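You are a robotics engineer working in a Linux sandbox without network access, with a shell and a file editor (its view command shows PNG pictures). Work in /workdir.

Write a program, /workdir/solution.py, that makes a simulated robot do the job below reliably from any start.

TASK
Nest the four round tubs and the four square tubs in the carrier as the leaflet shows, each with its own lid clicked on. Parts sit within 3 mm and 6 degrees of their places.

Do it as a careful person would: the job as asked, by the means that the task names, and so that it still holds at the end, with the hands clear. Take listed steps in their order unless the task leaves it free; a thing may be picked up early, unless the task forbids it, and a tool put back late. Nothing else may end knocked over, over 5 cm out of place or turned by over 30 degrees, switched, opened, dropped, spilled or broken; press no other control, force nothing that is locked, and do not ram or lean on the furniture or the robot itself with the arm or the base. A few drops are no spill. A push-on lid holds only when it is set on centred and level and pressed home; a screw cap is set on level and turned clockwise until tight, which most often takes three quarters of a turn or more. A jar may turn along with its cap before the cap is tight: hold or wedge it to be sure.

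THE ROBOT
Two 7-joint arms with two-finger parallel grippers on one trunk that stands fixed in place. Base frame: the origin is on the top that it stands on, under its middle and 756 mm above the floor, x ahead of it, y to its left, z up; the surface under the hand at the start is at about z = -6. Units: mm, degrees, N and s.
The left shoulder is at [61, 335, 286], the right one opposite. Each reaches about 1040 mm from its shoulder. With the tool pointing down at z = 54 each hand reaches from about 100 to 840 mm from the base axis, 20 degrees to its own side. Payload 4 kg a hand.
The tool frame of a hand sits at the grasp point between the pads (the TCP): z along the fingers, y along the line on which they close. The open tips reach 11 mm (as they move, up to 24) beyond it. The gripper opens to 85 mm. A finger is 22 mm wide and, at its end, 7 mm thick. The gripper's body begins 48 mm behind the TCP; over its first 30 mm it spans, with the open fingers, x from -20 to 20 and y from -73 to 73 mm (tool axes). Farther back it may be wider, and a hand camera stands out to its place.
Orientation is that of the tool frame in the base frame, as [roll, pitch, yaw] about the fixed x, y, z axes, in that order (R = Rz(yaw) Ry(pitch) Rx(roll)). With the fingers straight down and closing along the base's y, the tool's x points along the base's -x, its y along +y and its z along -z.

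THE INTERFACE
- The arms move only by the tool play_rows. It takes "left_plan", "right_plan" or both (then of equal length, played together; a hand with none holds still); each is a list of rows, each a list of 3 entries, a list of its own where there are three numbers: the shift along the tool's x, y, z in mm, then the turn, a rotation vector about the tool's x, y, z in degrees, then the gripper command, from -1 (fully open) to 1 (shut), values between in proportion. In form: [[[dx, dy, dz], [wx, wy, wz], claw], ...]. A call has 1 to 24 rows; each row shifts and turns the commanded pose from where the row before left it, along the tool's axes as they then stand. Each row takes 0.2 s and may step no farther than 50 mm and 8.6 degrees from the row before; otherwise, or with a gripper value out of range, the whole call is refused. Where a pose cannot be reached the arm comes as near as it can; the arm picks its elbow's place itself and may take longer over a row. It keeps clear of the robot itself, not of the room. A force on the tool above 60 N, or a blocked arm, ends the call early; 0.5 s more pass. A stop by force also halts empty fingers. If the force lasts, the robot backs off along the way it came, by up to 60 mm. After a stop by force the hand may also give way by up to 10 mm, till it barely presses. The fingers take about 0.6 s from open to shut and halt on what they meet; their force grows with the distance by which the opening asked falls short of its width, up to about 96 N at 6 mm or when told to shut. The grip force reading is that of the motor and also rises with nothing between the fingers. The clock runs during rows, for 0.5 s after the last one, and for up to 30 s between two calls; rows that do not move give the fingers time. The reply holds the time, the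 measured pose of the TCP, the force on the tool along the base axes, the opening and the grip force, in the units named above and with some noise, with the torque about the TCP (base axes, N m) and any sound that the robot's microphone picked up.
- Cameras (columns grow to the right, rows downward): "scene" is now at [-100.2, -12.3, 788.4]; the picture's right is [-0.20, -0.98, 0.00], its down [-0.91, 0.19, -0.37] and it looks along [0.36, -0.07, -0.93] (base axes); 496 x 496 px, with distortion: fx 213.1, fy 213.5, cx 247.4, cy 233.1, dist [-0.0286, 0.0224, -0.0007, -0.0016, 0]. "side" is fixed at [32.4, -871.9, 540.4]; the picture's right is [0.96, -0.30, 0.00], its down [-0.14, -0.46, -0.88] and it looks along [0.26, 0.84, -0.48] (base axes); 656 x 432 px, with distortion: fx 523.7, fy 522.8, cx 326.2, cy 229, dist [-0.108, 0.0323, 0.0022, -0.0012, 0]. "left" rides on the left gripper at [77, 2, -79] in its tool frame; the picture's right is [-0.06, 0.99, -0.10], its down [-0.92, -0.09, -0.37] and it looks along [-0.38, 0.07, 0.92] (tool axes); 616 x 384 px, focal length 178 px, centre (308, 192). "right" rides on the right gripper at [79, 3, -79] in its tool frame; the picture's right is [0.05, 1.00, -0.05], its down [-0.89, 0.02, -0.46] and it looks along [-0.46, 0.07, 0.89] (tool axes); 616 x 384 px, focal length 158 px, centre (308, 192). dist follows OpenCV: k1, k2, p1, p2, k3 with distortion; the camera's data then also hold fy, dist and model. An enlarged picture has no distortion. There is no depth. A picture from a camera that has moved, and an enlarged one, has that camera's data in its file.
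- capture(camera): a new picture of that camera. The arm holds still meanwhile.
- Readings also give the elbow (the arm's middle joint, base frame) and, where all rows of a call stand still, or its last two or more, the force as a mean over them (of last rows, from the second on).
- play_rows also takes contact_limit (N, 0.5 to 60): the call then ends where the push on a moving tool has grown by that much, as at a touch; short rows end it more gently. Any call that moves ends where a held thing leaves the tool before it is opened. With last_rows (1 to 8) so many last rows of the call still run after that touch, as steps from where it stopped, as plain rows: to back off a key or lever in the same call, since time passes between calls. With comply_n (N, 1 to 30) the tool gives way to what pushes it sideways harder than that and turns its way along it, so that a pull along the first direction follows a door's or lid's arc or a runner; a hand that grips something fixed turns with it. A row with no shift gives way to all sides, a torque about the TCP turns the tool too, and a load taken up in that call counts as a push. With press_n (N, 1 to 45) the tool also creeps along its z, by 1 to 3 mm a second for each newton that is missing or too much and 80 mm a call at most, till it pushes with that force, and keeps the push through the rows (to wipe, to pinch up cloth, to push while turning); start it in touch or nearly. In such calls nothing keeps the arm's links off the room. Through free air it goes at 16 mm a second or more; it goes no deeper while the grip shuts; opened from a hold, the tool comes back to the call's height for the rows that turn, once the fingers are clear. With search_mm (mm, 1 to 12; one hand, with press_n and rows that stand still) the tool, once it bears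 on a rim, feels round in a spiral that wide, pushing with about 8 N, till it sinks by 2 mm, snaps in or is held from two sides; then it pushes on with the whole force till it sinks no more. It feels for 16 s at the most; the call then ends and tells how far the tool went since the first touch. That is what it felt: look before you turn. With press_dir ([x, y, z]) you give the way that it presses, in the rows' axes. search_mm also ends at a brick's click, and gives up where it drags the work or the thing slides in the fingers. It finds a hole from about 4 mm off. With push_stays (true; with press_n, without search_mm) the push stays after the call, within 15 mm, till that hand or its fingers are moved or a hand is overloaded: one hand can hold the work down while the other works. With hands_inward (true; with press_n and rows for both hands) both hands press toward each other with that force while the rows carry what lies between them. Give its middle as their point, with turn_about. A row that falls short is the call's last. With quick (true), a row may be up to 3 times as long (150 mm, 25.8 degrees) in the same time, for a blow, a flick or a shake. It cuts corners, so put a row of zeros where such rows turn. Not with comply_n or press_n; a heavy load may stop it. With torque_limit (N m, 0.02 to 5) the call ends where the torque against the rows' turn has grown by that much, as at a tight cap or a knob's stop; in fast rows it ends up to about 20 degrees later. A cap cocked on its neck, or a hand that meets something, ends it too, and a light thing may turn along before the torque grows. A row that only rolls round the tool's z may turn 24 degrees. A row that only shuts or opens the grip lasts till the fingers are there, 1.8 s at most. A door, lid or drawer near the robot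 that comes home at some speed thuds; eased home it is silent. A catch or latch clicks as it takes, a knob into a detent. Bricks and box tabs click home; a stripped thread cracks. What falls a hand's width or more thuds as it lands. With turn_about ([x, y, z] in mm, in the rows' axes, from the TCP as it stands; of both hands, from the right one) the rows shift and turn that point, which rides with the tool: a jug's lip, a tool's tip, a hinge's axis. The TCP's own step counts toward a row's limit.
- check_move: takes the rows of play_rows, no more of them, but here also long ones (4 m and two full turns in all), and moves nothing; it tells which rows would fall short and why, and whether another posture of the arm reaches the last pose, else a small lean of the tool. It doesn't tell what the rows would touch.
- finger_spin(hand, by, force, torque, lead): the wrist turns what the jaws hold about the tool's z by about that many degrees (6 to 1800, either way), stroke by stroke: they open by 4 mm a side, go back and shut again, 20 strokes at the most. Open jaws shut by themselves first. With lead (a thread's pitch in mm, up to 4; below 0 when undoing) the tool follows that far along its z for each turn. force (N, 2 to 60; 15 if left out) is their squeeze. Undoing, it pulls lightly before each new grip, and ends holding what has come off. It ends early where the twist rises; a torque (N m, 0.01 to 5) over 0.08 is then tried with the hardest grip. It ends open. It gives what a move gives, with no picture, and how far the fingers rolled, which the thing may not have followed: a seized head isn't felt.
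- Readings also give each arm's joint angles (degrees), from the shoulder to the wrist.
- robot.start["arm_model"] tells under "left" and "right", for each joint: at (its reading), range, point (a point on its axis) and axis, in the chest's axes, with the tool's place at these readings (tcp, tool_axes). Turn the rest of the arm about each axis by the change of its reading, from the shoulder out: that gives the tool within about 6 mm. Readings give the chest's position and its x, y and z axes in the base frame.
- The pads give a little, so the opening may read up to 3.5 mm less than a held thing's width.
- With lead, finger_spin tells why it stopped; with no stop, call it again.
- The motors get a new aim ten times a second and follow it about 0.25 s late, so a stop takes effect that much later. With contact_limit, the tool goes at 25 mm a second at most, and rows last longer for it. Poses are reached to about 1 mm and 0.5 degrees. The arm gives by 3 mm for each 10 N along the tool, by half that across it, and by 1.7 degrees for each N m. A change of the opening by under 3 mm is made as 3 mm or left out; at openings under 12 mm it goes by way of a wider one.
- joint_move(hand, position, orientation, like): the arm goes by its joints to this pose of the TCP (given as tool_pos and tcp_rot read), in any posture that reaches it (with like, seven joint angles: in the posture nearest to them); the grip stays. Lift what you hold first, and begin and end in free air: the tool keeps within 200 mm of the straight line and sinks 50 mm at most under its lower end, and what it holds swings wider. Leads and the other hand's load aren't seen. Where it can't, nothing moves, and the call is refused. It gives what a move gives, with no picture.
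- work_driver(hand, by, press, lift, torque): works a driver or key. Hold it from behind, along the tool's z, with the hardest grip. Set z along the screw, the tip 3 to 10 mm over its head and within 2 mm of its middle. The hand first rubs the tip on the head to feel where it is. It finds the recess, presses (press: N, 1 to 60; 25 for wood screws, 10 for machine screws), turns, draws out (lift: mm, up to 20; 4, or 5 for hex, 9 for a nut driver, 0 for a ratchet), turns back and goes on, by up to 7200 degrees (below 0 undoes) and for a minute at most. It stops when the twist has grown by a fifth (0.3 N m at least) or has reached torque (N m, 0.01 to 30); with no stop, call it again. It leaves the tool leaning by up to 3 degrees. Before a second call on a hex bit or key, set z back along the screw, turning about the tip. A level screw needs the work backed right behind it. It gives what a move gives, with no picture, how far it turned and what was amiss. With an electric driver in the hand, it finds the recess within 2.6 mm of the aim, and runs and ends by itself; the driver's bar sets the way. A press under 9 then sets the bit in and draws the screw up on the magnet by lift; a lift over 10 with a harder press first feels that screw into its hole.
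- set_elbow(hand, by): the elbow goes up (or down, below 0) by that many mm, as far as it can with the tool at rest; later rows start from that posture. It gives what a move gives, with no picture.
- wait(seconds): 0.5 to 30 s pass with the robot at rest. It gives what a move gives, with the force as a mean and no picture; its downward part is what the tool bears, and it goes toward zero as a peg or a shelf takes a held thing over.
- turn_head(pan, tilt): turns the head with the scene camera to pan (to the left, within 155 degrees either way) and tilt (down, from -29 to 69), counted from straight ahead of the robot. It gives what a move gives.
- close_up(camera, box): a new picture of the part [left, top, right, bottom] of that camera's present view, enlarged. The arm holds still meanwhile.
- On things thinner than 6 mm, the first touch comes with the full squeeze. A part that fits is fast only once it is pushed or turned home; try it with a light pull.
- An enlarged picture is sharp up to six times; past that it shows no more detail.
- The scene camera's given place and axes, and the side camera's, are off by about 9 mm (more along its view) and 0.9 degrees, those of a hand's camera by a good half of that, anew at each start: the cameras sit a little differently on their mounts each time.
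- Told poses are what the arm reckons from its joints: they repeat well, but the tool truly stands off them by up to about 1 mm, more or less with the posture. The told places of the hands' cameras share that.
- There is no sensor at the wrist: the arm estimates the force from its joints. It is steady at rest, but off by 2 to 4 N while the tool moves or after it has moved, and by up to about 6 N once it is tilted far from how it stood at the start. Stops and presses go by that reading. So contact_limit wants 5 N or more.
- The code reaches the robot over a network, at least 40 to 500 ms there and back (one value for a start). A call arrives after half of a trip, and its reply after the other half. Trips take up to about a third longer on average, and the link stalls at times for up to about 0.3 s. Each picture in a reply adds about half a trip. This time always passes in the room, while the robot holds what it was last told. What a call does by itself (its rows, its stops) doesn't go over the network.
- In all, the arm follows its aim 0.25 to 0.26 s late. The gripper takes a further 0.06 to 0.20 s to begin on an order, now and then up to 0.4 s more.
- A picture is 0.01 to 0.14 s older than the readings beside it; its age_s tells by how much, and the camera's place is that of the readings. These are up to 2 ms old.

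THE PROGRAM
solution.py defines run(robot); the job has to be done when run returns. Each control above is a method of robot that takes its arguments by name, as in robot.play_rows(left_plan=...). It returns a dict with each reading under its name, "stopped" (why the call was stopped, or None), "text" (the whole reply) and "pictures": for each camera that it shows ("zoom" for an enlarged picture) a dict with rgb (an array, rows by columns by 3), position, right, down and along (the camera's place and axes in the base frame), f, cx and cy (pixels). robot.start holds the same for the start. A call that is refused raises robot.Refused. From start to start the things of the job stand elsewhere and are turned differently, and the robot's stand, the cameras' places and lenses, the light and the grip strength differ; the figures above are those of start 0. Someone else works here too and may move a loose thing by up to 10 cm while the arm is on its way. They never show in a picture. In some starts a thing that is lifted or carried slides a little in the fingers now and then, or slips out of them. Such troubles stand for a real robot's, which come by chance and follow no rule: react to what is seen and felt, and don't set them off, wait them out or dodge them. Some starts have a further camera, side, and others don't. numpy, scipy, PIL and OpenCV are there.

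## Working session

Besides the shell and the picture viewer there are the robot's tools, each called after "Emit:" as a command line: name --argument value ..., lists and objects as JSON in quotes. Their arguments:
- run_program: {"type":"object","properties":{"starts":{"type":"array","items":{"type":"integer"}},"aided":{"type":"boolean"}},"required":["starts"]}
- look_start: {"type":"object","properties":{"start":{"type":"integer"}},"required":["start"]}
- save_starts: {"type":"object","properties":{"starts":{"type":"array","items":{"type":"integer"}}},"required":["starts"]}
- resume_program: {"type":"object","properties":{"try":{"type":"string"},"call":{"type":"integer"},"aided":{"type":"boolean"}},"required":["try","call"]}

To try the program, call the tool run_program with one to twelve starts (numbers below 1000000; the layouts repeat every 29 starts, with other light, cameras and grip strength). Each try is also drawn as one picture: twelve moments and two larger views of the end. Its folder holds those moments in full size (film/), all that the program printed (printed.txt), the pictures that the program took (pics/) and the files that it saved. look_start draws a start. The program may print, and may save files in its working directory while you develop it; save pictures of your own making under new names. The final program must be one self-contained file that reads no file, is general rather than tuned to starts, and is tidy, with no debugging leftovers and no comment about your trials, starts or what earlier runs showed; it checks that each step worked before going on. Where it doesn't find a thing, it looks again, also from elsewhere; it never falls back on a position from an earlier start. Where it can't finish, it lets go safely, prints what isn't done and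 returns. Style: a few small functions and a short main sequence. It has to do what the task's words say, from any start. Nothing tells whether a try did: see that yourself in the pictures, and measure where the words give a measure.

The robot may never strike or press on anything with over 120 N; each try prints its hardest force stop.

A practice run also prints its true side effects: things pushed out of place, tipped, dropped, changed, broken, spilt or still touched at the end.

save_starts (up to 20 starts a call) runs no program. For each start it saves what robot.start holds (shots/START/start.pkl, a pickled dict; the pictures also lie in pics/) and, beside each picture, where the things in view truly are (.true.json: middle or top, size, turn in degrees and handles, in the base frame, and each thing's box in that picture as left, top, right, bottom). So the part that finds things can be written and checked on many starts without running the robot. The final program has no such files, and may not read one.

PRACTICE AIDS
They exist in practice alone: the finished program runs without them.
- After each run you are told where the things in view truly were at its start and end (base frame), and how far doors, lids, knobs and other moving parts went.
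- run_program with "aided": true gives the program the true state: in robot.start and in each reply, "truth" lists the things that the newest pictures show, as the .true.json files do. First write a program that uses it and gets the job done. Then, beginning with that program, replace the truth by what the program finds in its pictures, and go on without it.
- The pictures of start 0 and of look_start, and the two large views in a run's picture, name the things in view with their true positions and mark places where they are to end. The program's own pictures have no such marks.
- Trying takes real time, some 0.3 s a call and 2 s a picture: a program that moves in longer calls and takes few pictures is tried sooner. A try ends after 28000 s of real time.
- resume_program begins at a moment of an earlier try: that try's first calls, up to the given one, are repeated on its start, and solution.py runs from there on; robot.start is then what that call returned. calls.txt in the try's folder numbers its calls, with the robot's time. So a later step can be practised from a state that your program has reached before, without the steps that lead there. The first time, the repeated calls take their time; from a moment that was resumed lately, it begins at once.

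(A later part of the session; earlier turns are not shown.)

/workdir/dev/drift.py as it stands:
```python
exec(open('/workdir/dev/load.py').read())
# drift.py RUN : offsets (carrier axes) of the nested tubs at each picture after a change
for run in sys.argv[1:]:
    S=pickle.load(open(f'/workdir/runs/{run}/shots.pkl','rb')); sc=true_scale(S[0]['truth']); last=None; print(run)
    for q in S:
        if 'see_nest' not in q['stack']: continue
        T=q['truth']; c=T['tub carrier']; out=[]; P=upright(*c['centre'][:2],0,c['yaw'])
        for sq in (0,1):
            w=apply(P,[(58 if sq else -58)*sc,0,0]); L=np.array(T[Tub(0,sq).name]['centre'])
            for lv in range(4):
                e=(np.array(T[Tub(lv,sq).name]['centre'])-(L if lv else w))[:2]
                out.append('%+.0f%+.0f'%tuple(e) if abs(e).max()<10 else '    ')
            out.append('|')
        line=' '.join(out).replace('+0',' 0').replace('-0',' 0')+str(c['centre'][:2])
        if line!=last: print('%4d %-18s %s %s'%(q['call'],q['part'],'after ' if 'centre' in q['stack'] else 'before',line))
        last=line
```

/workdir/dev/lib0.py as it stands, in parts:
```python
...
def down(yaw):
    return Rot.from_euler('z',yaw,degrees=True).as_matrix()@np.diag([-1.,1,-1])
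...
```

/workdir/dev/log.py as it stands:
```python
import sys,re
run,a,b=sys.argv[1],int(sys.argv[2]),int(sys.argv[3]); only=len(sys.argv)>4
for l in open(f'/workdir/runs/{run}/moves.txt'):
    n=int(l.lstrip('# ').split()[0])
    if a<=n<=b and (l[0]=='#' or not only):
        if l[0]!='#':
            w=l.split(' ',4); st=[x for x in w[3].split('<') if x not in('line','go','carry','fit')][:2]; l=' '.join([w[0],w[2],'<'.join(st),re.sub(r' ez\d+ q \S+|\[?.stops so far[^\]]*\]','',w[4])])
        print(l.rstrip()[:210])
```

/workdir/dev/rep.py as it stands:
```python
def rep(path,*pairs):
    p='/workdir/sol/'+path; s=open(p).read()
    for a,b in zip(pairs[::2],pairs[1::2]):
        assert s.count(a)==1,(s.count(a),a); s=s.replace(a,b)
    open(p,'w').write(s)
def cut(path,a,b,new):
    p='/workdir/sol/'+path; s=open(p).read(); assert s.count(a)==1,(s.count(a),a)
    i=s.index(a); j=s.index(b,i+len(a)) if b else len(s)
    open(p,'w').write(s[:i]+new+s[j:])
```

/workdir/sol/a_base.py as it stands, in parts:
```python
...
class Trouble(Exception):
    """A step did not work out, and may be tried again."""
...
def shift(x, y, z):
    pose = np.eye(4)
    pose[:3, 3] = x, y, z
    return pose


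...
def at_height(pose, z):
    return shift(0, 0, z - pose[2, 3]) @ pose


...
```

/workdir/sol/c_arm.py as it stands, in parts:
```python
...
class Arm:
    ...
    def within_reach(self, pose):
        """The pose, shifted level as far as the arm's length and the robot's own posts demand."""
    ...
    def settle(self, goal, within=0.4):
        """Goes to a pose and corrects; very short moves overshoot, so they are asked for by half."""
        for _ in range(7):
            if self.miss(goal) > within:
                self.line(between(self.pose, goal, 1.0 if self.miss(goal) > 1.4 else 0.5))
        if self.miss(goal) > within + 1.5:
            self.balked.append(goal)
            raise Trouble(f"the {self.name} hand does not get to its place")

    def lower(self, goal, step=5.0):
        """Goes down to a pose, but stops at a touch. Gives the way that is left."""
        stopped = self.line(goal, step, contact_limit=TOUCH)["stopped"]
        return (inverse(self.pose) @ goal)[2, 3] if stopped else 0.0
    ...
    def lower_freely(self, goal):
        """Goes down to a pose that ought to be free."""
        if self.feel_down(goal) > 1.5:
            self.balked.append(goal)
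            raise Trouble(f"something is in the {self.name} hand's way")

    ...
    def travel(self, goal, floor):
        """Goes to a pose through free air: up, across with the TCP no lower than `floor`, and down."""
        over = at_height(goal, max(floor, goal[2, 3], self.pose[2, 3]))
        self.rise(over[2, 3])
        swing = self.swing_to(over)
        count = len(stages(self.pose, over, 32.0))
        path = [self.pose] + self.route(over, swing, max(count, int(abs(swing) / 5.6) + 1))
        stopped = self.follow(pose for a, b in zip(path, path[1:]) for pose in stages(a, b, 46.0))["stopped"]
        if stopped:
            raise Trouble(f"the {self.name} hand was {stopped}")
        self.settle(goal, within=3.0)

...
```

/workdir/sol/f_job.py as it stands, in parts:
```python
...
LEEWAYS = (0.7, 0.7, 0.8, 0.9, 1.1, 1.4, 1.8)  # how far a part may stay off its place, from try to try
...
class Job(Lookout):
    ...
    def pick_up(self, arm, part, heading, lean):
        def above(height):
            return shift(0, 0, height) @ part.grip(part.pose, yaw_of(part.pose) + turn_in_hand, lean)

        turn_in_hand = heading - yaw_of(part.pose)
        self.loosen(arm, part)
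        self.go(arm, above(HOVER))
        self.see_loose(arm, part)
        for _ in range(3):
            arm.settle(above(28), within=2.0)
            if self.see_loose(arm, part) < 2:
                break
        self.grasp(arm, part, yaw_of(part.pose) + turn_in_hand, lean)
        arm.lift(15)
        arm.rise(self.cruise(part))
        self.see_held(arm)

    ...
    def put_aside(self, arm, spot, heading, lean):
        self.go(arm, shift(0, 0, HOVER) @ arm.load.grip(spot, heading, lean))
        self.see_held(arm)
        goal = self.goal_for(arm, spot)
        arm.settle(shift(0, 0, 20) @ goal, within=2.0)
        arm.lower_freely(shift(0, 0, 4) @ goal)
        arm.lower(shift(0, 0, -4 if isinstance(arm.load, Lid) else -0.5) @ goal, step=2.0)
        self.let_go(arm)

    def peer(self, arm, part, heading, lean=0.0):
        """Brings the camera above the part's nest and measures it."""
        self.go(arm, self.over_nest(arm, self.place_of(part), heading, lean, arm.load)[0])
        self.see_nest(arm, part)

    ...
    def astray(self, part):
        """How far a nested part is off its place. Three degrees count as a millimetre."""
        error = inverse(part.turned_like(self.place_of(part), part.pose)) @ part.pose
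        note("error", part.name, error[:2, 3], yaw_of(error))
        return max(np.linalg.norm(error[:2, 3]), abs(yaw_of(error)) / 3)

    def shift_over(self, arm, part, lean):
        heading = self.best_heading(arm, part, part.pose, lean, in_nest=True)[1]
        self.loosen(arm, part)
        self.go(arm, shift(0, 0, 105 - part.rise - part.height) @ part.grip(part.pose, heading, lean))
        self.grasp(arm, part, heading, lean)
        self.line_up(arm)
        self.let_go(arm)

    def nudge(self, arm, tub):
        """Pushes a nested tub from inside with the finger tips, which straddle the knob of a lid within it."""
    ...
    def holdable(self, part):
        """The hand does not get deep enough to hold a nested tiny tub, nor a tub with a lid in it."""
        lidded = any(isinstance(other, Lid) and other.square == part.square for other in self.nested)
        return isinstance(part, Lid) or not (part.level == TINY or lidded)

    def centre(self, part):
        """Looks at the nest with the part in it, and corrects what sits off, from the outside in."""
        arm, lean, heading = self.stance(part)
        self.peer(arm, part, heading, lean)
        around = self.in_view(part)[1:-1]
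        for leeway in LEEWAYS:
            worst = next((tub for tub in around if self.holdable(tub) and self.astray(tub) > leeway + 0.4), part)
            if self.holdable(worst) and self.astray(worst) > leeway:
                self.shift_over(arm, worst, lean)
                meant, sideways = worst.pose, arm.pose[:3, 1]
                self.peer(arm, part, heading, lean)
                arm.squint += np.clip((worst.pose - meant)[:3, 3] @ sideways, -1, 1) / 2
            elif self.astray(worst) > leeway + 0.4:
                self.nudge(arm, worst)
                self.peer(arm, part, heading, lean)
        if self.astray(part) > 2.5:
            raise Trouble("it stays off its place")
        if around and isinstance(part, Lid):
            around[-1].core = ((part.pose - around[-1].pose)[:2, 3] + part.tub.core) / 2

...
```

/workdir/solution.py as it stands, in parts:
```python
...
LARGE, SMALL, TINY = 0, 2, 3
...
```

```bash
cd /workdir; cat dev/creep.py; python3 dev/creep.py 023 022 2>&1 | tail -20;  python3 dev/log.py 023_start9 669 728 | grep -v "nest large" | cut -c1-150 | awk '!s[$0]++' | head -64
```

```text
exec(open('/workdir/dev/load.py').read())
import glob
for f in sorted(sum((glob.glob(f'/workdir/runs/{p}*/shots.pkl') for p in sys.argv[1:]),[])):
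    if 'Stopped' in open(f.replace('shots.pkl','printed.txt')).read(): continue
    S=[q for q in pickle.load(open(f,'rb')) if 'see_nest' in q['stack']]; out=[]
    for s in('round','square'):
        a=[q for q in S if q['part']==f'large {s} tub'][-1]['truth']; L=[q for q in S if q['part']==f'large {s} lid']; b=L[0]['truth']; c=L[-1]['truth']
        g=lambda T,n:np.array(T[n]['centre'][:2]+[T[n]['yaw']])
        f2=lambda v:'%+.0f%+.0f'%tuple(v[:2])
        out.append(f"tub {f2(g(b,f'large {s} tub')-g(a,f'large {s} tub'))} car {f2(g(b,'tub carrier')-g(a,'tub carrier'))} lid: tub {f2(g(c,f'large {s} tub')-g(b,f'large {s} tub'))} med {f2(g(c,f'medium {s} tub')-g(b,f'medium {s} tub'))} car {f2(g(c,'tub carrier')-g(b,'tub carrier'))}")
    print(f.split('/')[3][9:].ljust(3),' | '.join(out).replace('+0',' .').replace('-0',' .'))
1   tub  . . car  . . lid: tub  . . med  .+1 car  . . | tub  . . car  . . lid: tub +1-1 med  . . car  . .
22  tub  . . car  . . lid: tub  .-1 med  .-1 car  . . | tub  . . car  . . lid: tub -1 . med -1 . car  . .
3   tub  .+1 car  . . lid: tub  .-1 med  .-1 car  . . | tub  . . car  . . lid: tub  . . med  .-1 car  . .
2   tub -1 . car  . . lid: tub  .-1 med  . . car  . . | tub  . . car  . . lid: tub  . . med  . . car  . .
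21  tub  . . car  . . lid: tub  . . med  . . car  . . | tub  . . car  . . lid: tub  .+1 med  .+1 car  . .
28  tub  . . car  . . lid: tub -1+1 med -1+1 car  . . | tub  .+1 car  . . lid: tub  . . med  . . car  . .
34  tub  . . car  . . lid: tub  . . med  . . car  . . | tub  . . car  . . lid: tub  . . med  . . car  . .
35  tub  . . car  . . lid: tub -1+1 med -1 . car  . . | tub  . . car  . . lid: tub  .-1 med  .+1 car  .+1
42  tub  . . car  . . lid: tub  . . med  . . car  . . | tub  . . car  . . lid: tub  . . med  . . car  .+1
53  tub +1-1 car  . . lid: tub  . . med  . . car  . . | tub  . . car  . . lid: tub +1 . med  . . car  . .
9   tub  . . car  . . lid: tub  . . med  . . car  . . | tub  . . car  . . lid: tub  . . med -1 . car  . .
# 669 nest medium round lid 0.69 0.62 resid [0.7,-0.7] right at[298.9,83.2,64.9] ERR[-0.1,1.2,-0.1]
# 669 error medium round lid [0.2,0.9] 0.00
670 r jaws<loosen [265.9,12.2,170.5] [-179.5,0.2,64.1] F[1.2,0.2,-0.8] w25.5 ([299,82,65.0],60,0)
671 r travel<shift_over [298.7,82.8,169.8] [179.8,0.4,64.6] F[1.1,-0.8,-0.7] w25.5 ([299,82,65.0],60,0)
672 r settle<travel [300.1,84,114.0] [180,-0.3,65.1] F[1.8,-0.6,-0.9] w25.5 ([299,82,65.0],60,0)
673 r lower<feel_down [297.9,82.8,105.1] [180,-0.3,64.6] F[1.5,-0.6,0.1] w25.5 ([299,82,65.0],60,0)
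674 r settle<grasp [298.7,82.8,105.2] [179.8,0.1,64.6] F[1.6,-0.7,-0.3] w25.5 ([299,82,65.0],60,0)
675 r lower<feel_down [298.9,83.1,91.3] [180,-0.3,65.1] F[0.4,-0.5,0.5] w25.5 ([299,82,65.0],60,0)
676 r jaws<grasp [299,83.1,91.6] [180,-0.3,65.1] F[0.5,-0.4,0.9] w15.1 ([299,82,65.0],60,0)
677 r lift<line_up [298.9,83.2,92.9] [180,-0.3,65.1] F[0.2,-0.3,-0.6] w15.1 ([299,82,66.0],60,0)
678 r settle<line_up [298.8,83.1,92.8] [180,-0.3,65.1] F[0.2,-0.4,-0.6] w15.1 ([299,82,66.0],60,0)
679 r settle<line_up [300.1,82.1,92.3] [180,-0.3,65.1] F[0,0.2,-0.6] w15.1 ([300,81,66.0],60,0)
680 r settle<line_up [300.1,82.1,92.3] [180,-0.3,65.1] F[0.1,0.2,-0.7] w15.1 ([300,81,66.0],60,0)
681 r settle<line_up [300.1,82.1,92.3] [180,-0.3,65.1] F[0,0.3,-0.7] w15.1 ([300,81,66.0],60,0)
682 r settle<line_up [298.8,83,93.0] [180,-0.3,65.1] F[0.4,0.4,-0.9] w15.1 ([298,82,66.0],60,0)
683 r settle<line_up [299.7,82.2,92.1] [180,-0.3,65.1] F[0.2,0.3,-0.8] w15.1 ([299,81,66.0],60,0)
684 r jaws<loosen [299.8,82,93.1] [180,-0.3,65.1] F[0.2,0.1,0.0] w25.5 ([299,80,65.0],60,0)
685 r let_go<shift_over [299.6,82.2,112.7] [180,-0.3,65.1] F[-0.2,1,-1.2] w25.5 ([299,80,65.0],60,0)
686 r rise<travel [299.7,82.6,170.6] [180,-0.1,65.1] F[0.9,0.6,-2.1] w25.5 ([299,80,65.0],60,0)
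687 r travel<peer [265.3,12.2,170.6] [-179.9,-0.1,64.2] F[0.5,-0.7,-0.7] w25.5 ([299,80,65.0],60,0)
# 688 nest medium round lid 0.69 0.53 resid [-0.9,0.0] right at[299.1,81.5,64.9] ERR[0.1,1.5,-0.1]
# 688 error medium round lid [-0.8,0.2] 0.00
689 r jaws<loosen [265.4,12.3,170.7] [-179.9,0.1,64.2] F[0.3,-0.6,-0.6] w25.5 ([299,80,65.0],60,0)
690 r travel<shift_over [300,81.4,170.2] [-180,0.1,64.7] F[0.2,-1.5,-0.1] w25.5 ([299,80,65.0],60,0)
691 r settle<travel [298.9,81.7,113.8] [-180,0.2,64.7] F[-0.2,-0.8,0.3] w25.5 ([299,80,65.0],60,0)
692 r lower<feel_down [299.1,81.9,105.3] [-179.7,-0.4,64.7] F[0.2,-0.7,0.7] w25.5 ([299,80,65.0],60,0)
693 r lower<feel_down [299.3,80.8,91.3] [-180,0,64.7] F[0.2,-0.1,-0.4] w25.5 ([299,80,65.0],60,0)
694 r settle<grasp [299.4,80.9,91.6] [-180,0,64.7] F[0.3,0,-0.4] w25.5 ([299,80,65.0],60,0)
695 r settle<grasp [299.1,82.1,91.7] [-180,0,64.7] F[0.3,-0.5,-0.5] w25.5 ([299,80,65.0],60,0)
696 r jaws<grasp [299.1,82,91.7] [-179.9,0,65.2] F[0.1,0,-0.5] w15.1 ([299,81,65.0],60,0)
697 r lift<line_up [299.1,81.4,93.4] [180,0,65.2] F[0.5,-0.5,-1.9] w15.1 ([299,80,67.0],60,0)
698 r settle<line_up [299.9,82.7,92.0] [180,0,65.2] F[0.1,-0.1,-1.4] w15.1 ([300,81,65.0],60,0)
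699 r settle<line_up [299.9,82.7,92.1] [180,0,65.2] F[0.1,-0.2,-1.5] w15.1 ([299,81,65.0],60,0)
700 r settle<line_up [299.8,82.9,92.8] [180,0,65.2] F[0.3,0,-1.7] w15.1 ([299,81,66.0],60,0)
701 r settle<line_up [299.8,82.9,92.8] [180,0,65.2] F[0.2,0,-1.8] w15.1 ([299,81,66.0],60,0)
702 r settle<line_up [301,81.9,92.5] [180,0,65.2] F[0.6,0.4,-1.7] w15.1 ([301,81,66.0],60,0)
703 r settle<line_up [301,81.9,92.5] [180,0,65.2] F[0.6,0.4,-1.6] w15.1 ([301,81,66.0],60,0)
704 r settle<line_up [299.7,81.8,92.0] [180,0,65.2] F[0.6,0.7,-1.6] w15.1 ([299,80,65.0],60,0)
705 r jaws<loosen [300,82,93.4] [180,0,65.2] F[0.4,0.6,-1.8] w25.5 ([300,80,65.0],60,0)
706 r let_go<shift_over [299.6,82,113.5] [180,-0.1,65.2] F[0.8,0,-1.0] w25.5 ([300,80,65.0],60,0)
707 r rise<travel [300.1,82.4,170.0] [180,-0.1,65.2] F[1.2,-0.1,0.2] w25.5 ([300,80,65.0],60,0)
708 r travel<peer [264.8,11.2,171.3] [-179.9,-0.1,64.0] F[1.4,-0.1,-0.5] w25.5 ([300,80,65.0],60,0)
# 709 nest medium round lid 0.69 0.43 resid [-0.0,-0.2] right at[299.0,81.6,64.9] ERR[-1.0,1.6,-0.1]
# 709 error medium round lid [-0.8,-0.1] 0.00
710 r jaws<loosen [265.2,11.4,171.1] [180,0.1,64.0] F[1.7,0,-0.6] w25.5 ([300,80,65.0],60,0)
711 r travel<shift_over [298.9,82.3,170.4] [180,0,64.5] F[0.9,0.5,-1.0] w25.5 ([300,80,65.0],60,0)
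712 r settle<travel [299.6,81.8,113.7] [-180,-0.1,64.9] F[1.4,-0.6,0.4] w25.5 ([300,80,65.0],60,0)
713 r lower<feel_down [298.7,80.9,105.1] [-180,-0.1,64.9] F[1.5,-0.9,0.5] w25.5 ([300,80,65.0],60,0)
714 r settle<grasp [298.7,80.9,105.1] [-180,-0.1,64.9] F[1.5,-1,0.6] w25.5 ([300,80,65.0],60,0)
715 r settle<grasp [298.7,80.9,105.1] [-180,-0.1,64.9] F[1.4,-1.1,0.5] w25.5 ([300,80,65.0],60,0)
716 r settle<grasp [298.9,81.8,105.3] [-179.8,0.6,64.9] F[0.7,-1.3,0.0] w25.5 ([300,80,65.0],60,0)
717 r lower<feel_down [299.4,81.9,91.2] [-180,-0.2,64.9] F[0.9,-1.8,-0.1] w25.5 ([300,80,65.0],60,0)
718 r jaws<grasp [299.4,81.9,91.4] [-180,-0.2,64.9] F[0.9,-1.7,0.1] w15.1 ([299,80,65.0],60,0)
719 r lift<line_up [299.4,81.7,91.9] [-180,-0.1,64.9] F[1,-1.8,-1.3] w15.1 ([299,80,65.0],60,0)
720 r settle<line_up [299.4,82.8,92.5] [-180,-0.2,64.9] F[1.2,-1.7,-1.3] w15.1 ([299,81,66.0],60,0)
721 r settle<line_up [300.5,82.8,92.8] [-180,-0.2,64.9] F[1.1,-2,-2.0] w15.1 ([300,81,67.0],60,0)
722 r settle<line_up [300.3,82,92.5] [-180,-0.2,64.9] F[0.9,-1.6,-1.7] w15.1 ([300,81,66.0],59,0)
723 r settle<line_up [300.1,82.3,92.3] [-180,-0.2,64.9] F[0.9,-1.7,-0.7] w15.1 ([300,81,66.0],59,0)
724 r jaws<loosen [300.2,82.3,92.4] [-180,-0.2,64.9] F[0.9,-1.6,-0.8] w25.5 ([300,81,65.0],59,0)
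725 r let_go<shift_over [299.8,82.3,112.0] [-180,-0.2,64.9] F[1.1,-1.8,-2.0] w25.5 ([300,81,65.0],59,0)
726 r rise<travel [299.4,82.1,171.5] [-180,-0.3,64.9] F[1.1,0.6,-1.7] w25.5 ([300,81,65.0],59,0)
727 r travel<peer [265.5,11.7,169.5] [-180,-0.3,63.9] F[-0.2,0.9,-0.7] w25.5 ([300,81,65.0],59,0)
# 728 nest medium round lid 0.70 0.45 resid [0.3,0.0] right at[299.7,82.4,64.9] ERR[-0.3,1.4,-0.1]
# 728 error medium round lid [0.0,0.3] 0.00
```

```bash
cd /workdir && for s in 53 34; do n=$(grep TROUBLE runs/023_start$s/moves.txt | head -1 | cut -d' ' -f2); python3 dev/log.py 023_start$s $((n-9)) $((n+1)) | cut -c1-160; done; python3 dev/drift.py 023_start28 | cut -c1-90 | tail -22
```

```text
354 r settle<travel [167.4,-423.9,114.6] [179.9,25.2,-14.8] F[0.5,-0.9,0.4] w16.4 ([164,-421,37.0],-14,0)
# 355 see small round tub 0.85 at[163.7,-421.1,37.4] ERR[-0.3,-0.1,0.4]
356 r settle<pick_up [168.4,-422.2,94.7] [179.8,25.1,-14.8] F[0.2,-0.2,0.9] w16.4 ([164,-421,37.0],-14,0)
# 357 see small round tub 0.72 at[164.5,-421.5,37.9] ERR[0.5,-0.5,0.9]
358 r lower<feel_down [169,-423.3,89.7] [180,24.6,-15.2] F[0.6,0.4,1.5] w16.4 ([164,-421,37.0],-14,0)
359 r lower<feel_down [169.3,-423,67.7] [179.8,25.4,-15.2] F[1.4,0.4,0.4] w16.4 ([164,-421,37.0],-14,0)
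360 r jaws<grasp [169.3,-422.9,68.1] [179.8,25.3,-15.1] F[1,0.5,1.5] w27.2 ([164,-421,37.0],-14,0)
361 r lift<pick_up [169.8,-422.9,81.9] [179.8,25.3,-15.1] F[1.6,0.1,0.0] w27.2 ([165,-422,50.0],-14,0)
362 r rise<pick_up [169.7,-423.2,187.5] [179.8,25.1,-15.1] F[0,-1,-0.3] w27.2 ([166,-418,37.0],-23,0)
# 363 held small round tub 0.16 0.17 2.97 [5.7,-1.7,-1.7] at[170.7,-423.8,155.5] ERR[4.7,-5.8,118.5]
# 363 TROUBLE small round tub it is not in the fingers
364 l rise<travel [202.4,20.8,263.5] [-180,-0.1,21.5] F[1.2,-1.1,-1.0] w17.2 ([166,-418,37.0],-23,0)
323 l lift<pick_up [111.9,686.2,90.7] [-179.9,0.2,15.5] F[-0.2,0.3,0.5] w27.7 ([113,686,58.0],106,0)
324 l rise<pick_up [111.7,686.2,189.2] [-179.9,0.2,15.5] F[0.1,-0.3,-0.7] w27.7 ([113,687,156.0],106,0)
# 325 held small square tub 0.47 0.45 1.61 [1.4,-0.2,1.5] at[113.2,686.1,157.8] ERR[0.2,-0.9,1.8] a-0.8
326 l travel<put_aside [298.6,14.7,188.7] [-179.8,0,-75.5] F[-0.3,0.7,0.0] w27.7 ([299,13,156.0],15,0)
327 l travel<put_aside [328.2,-91.7,188.6] [180,0.3,-89.8] F[-0.8,0.3,-0.3] w27.7 ([328,-93,156.0],0,0)
328 l settle<travel [325.5,-92.2,124.4] [-179.8,0.1,-89.8] F[0.9,0.5,1.6] w27.7 ([325,-94,91.0],0,0)
# 329 held small square tub 0.57 0.54 0.33 [0.1,1.0,-0.8] at[325.3,-92.6,92.2] ERR[0.3,0.4,1.2] a0.3
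330 l settle<put_aside [326.1,-91.5,93.3] [-179.8,0,-90.3] F[-0.5,0.1,1.8] w27.7 ([326,-93,60.0],0,0)
331 l lower<feel_down [327.7,-91.7,80.8] [-179.8,0,-89.7] F[-0.6,0.8,1.1] w27.2 ([327,-93,52.0],0,1) ['stopped in row 4 (left hand): CONTACT']
332 l lower<feel_down [326.9,-91.6,80.5] [-179.8,0,-89.7] F[0,0.2,1.7] w27.2 ([327,-93,52.0],0,1) ['stopped in row 1 (left hand): CONTACT']
# 332 TROUBLE small square tub something is in the left hand's way
333 l rise<empty_hand [326.5,-91.5,189.8] [-179.8,-0.1,-89.7] F[0.4,0.4,0.7] w27.2 ([326,-93,161.0],0,1)
 273 medium square tub  after  +1 0                |  0-1  0+1           |[301.0, 337.0]
 335 medium round tub   after  +1 0  0-1           |  0-1  0+1           |[301.0, 337.0]
 388 small square tub   after  +1 0  0-1           |  0-1  0+1  0 0      |[301.0, 337.0]
 407 small square tub   after  +1 0  0-1           |  0-1  0+1 -1+1      |[301.0, 337.0]
 501 small round tub    after  +1 0  0-1 -1 0      |  0-1  0+1 -1+1      |[301.0, 337.0]
 545 tiny square tub    after  +1 0  0-1 -1 0      |  0 0  0 0 -1+1  0-2 |[301.0, 337.0]
 558 tiny square tub    after  +1 0  0-1 -1 0      |  0 0  0 0 -1+1  0+1 |[301.0, 337.0]
 617 tiny round tub     after  +1 0  0-1 -1 0 -3-1 |  0 0  0 0 -1+1  0+1 |[301.0, 337.0]
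 633 tiny round tub     after  +1 0  0-1 -1 0 -1 0 |  0 0  0 0 -1+1  0+1 |[301.0, 337.0]
 686 tiny square lid    after  +1 0  0-1 -1 0 -1 0 |  0 0  0 0  0+1  0 0 |[301.0, 337.0]
 771 tiny round lid     after  +1 0  0-1 -1+1  0 0 |  0 0  0 0  0+1  0 0 |[301.0, 337.0]
 812 small square lid   after  +1 0  0-1 -1+1  0 0 |  0 0 +1 0  0+1  0 0 |[301.0, 337.0]
 858 small round lid    after  +1 0  0 0 -1+1  0 0 |  0 0 +1 0  0+1  0 0 |[301.0, 337.0]
 913 medium square lid  after  +1 0  0 0 -1+1  0 0 |  0 0 +1 0  0 0  0 0 |[301.0, 337.0]
 932 medium square lid  after  +1 0  0 0 -1+1  0 0 |  0 0 +1 0  0+1 -1 0 |[301.0, 337.0]
 951 medium square lid  after  +1 0  0 0 -1+1  0 0 |  0 0 +1 0  0+1 -1+1 |[301.0, 337.0]
 966 medium square lid  after  +1 0  0 0 -1+1  0 0 |  0 0  0 0 -1+2 -1+1 |[301.0, 337.0]
1040 medium round lid   after  +1 0  0-1 -1 0  0-1 |  0 0  0 0 -1+2 -1+1 |[301.0, 337.0]
1086 large square lid   after  +1 0  0-1 -1 0  0-1 | -1 0 +1 0  0+2 -1+1 |[301.0, 337.0]
1102 large square lid   after  +1 0  0-1 -1 0  0-1 |  0 0  0 0 -1+2 -2+1 |[301.0, 337.0]
1180 large round lid    after   0-1  0 0  0 0 +1 0 |  0 0  0 0 -1+2 -2+1 |[301.0, 337.0]
1195 large round lid    after   0+1  0-1  0 0 +1-1 |  0 0  0 0 -1+2 -2+1 |[301.0, 337.0]
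```

```bash
cd /workdir && cat runs/02[23]_*/moves.txt | grep -c "lower_freely"; grep "lower_freely" runs/02[23]_*/moves.txt | grep CONTACT | cut -c1-150; cat > /tmp/e.py <<'E'
from rep import *
rep('c_arm.py','''        """Goes to a pose through free air: up, across with the TCP no lower than `floor`, and down."""''','''        """Goes to a pose: up, across with the TCP no lower than `floor`, and down, feeling its way below that."""''',
'''            raise Trouble(f"the {self.name} hand was {stopped}")
''','''            self.balked.append(goal)
            raise Trouble(f"the {self.name} hand was {stopped}")
        if goal[2, 3] < floor - 10:
            self.settle(self.within_reach(at_height(goal, floor)), within=3.0)
            self.lower_freely(goal)
''')
rep('f_job.py','''            arm.settle(above(28), within=2.0)
''','''            arm.lower_freely(above(28))
''','''        arm.settle(shift(0, 0, 20) @ goal, within=2.0)
''','',
'''        """Looks at the nest with the part in it, and corrects what sits off, from the outside in."""
''','''        """Looks at the nest with the part in it, and corrects what sits off, from the outside in.

        A tub is given more leeway once it has others in it, because these creep a little whenever it is moved.
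        """
''')
cut('f_job.py','''        for leeway in LEEWAYS:
''','''        if self.astray(part) > 2.5''','''        filled = isinstance(part, Lid) and part.level != TINY
        for leeway in LEEWAYS:
            worst = next((tub for tub in around if self.holdable(tub) and self.astray(tub) > leeway + 0.5), part)
            if self.astray(worst) <= leeway + 0.5 * (filled or not self.holdable(worst)):
                break
            if self.holdable(worst):
                self.shift_over(arm, worst, lean)
                meant, sideways = worst.pose, arm.pose[:3, 1]
                self.peer(arm, part, heading, lean)
                arm.squint += np.clip((worst.pose - meant)[:3, 3] @ sideways, -1, 1) / 2
            else:
                self.nudge(arm, worst)
                self.peer(arm, part, heading, lean)
''')
E
PYTHONPATH=dev python3 /tmp/e.py; dev/build.sh
```

```text
1218
runs/023_start34/moves.txt:331 470.9 l line<lower<feel_down<lower_freely<put_aside<carry< [327.7,-91.7,80.8] [-179.8,0,-89.7] F[-0.6,0.8,1.1] w27.2 ez
runs/023_start34/moves.txt:332 472.0 l line<lower<feel_down<lower_freely<put_aside<carry< [326.9,-91.6,80.5] [-179.8,0,-89.7] F[0,0.2,1.7] w27.2 ez551
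1634 solution.py
```

```bash
cd /workdir; cp -r sol sol_024
```

```text
(no output)
```

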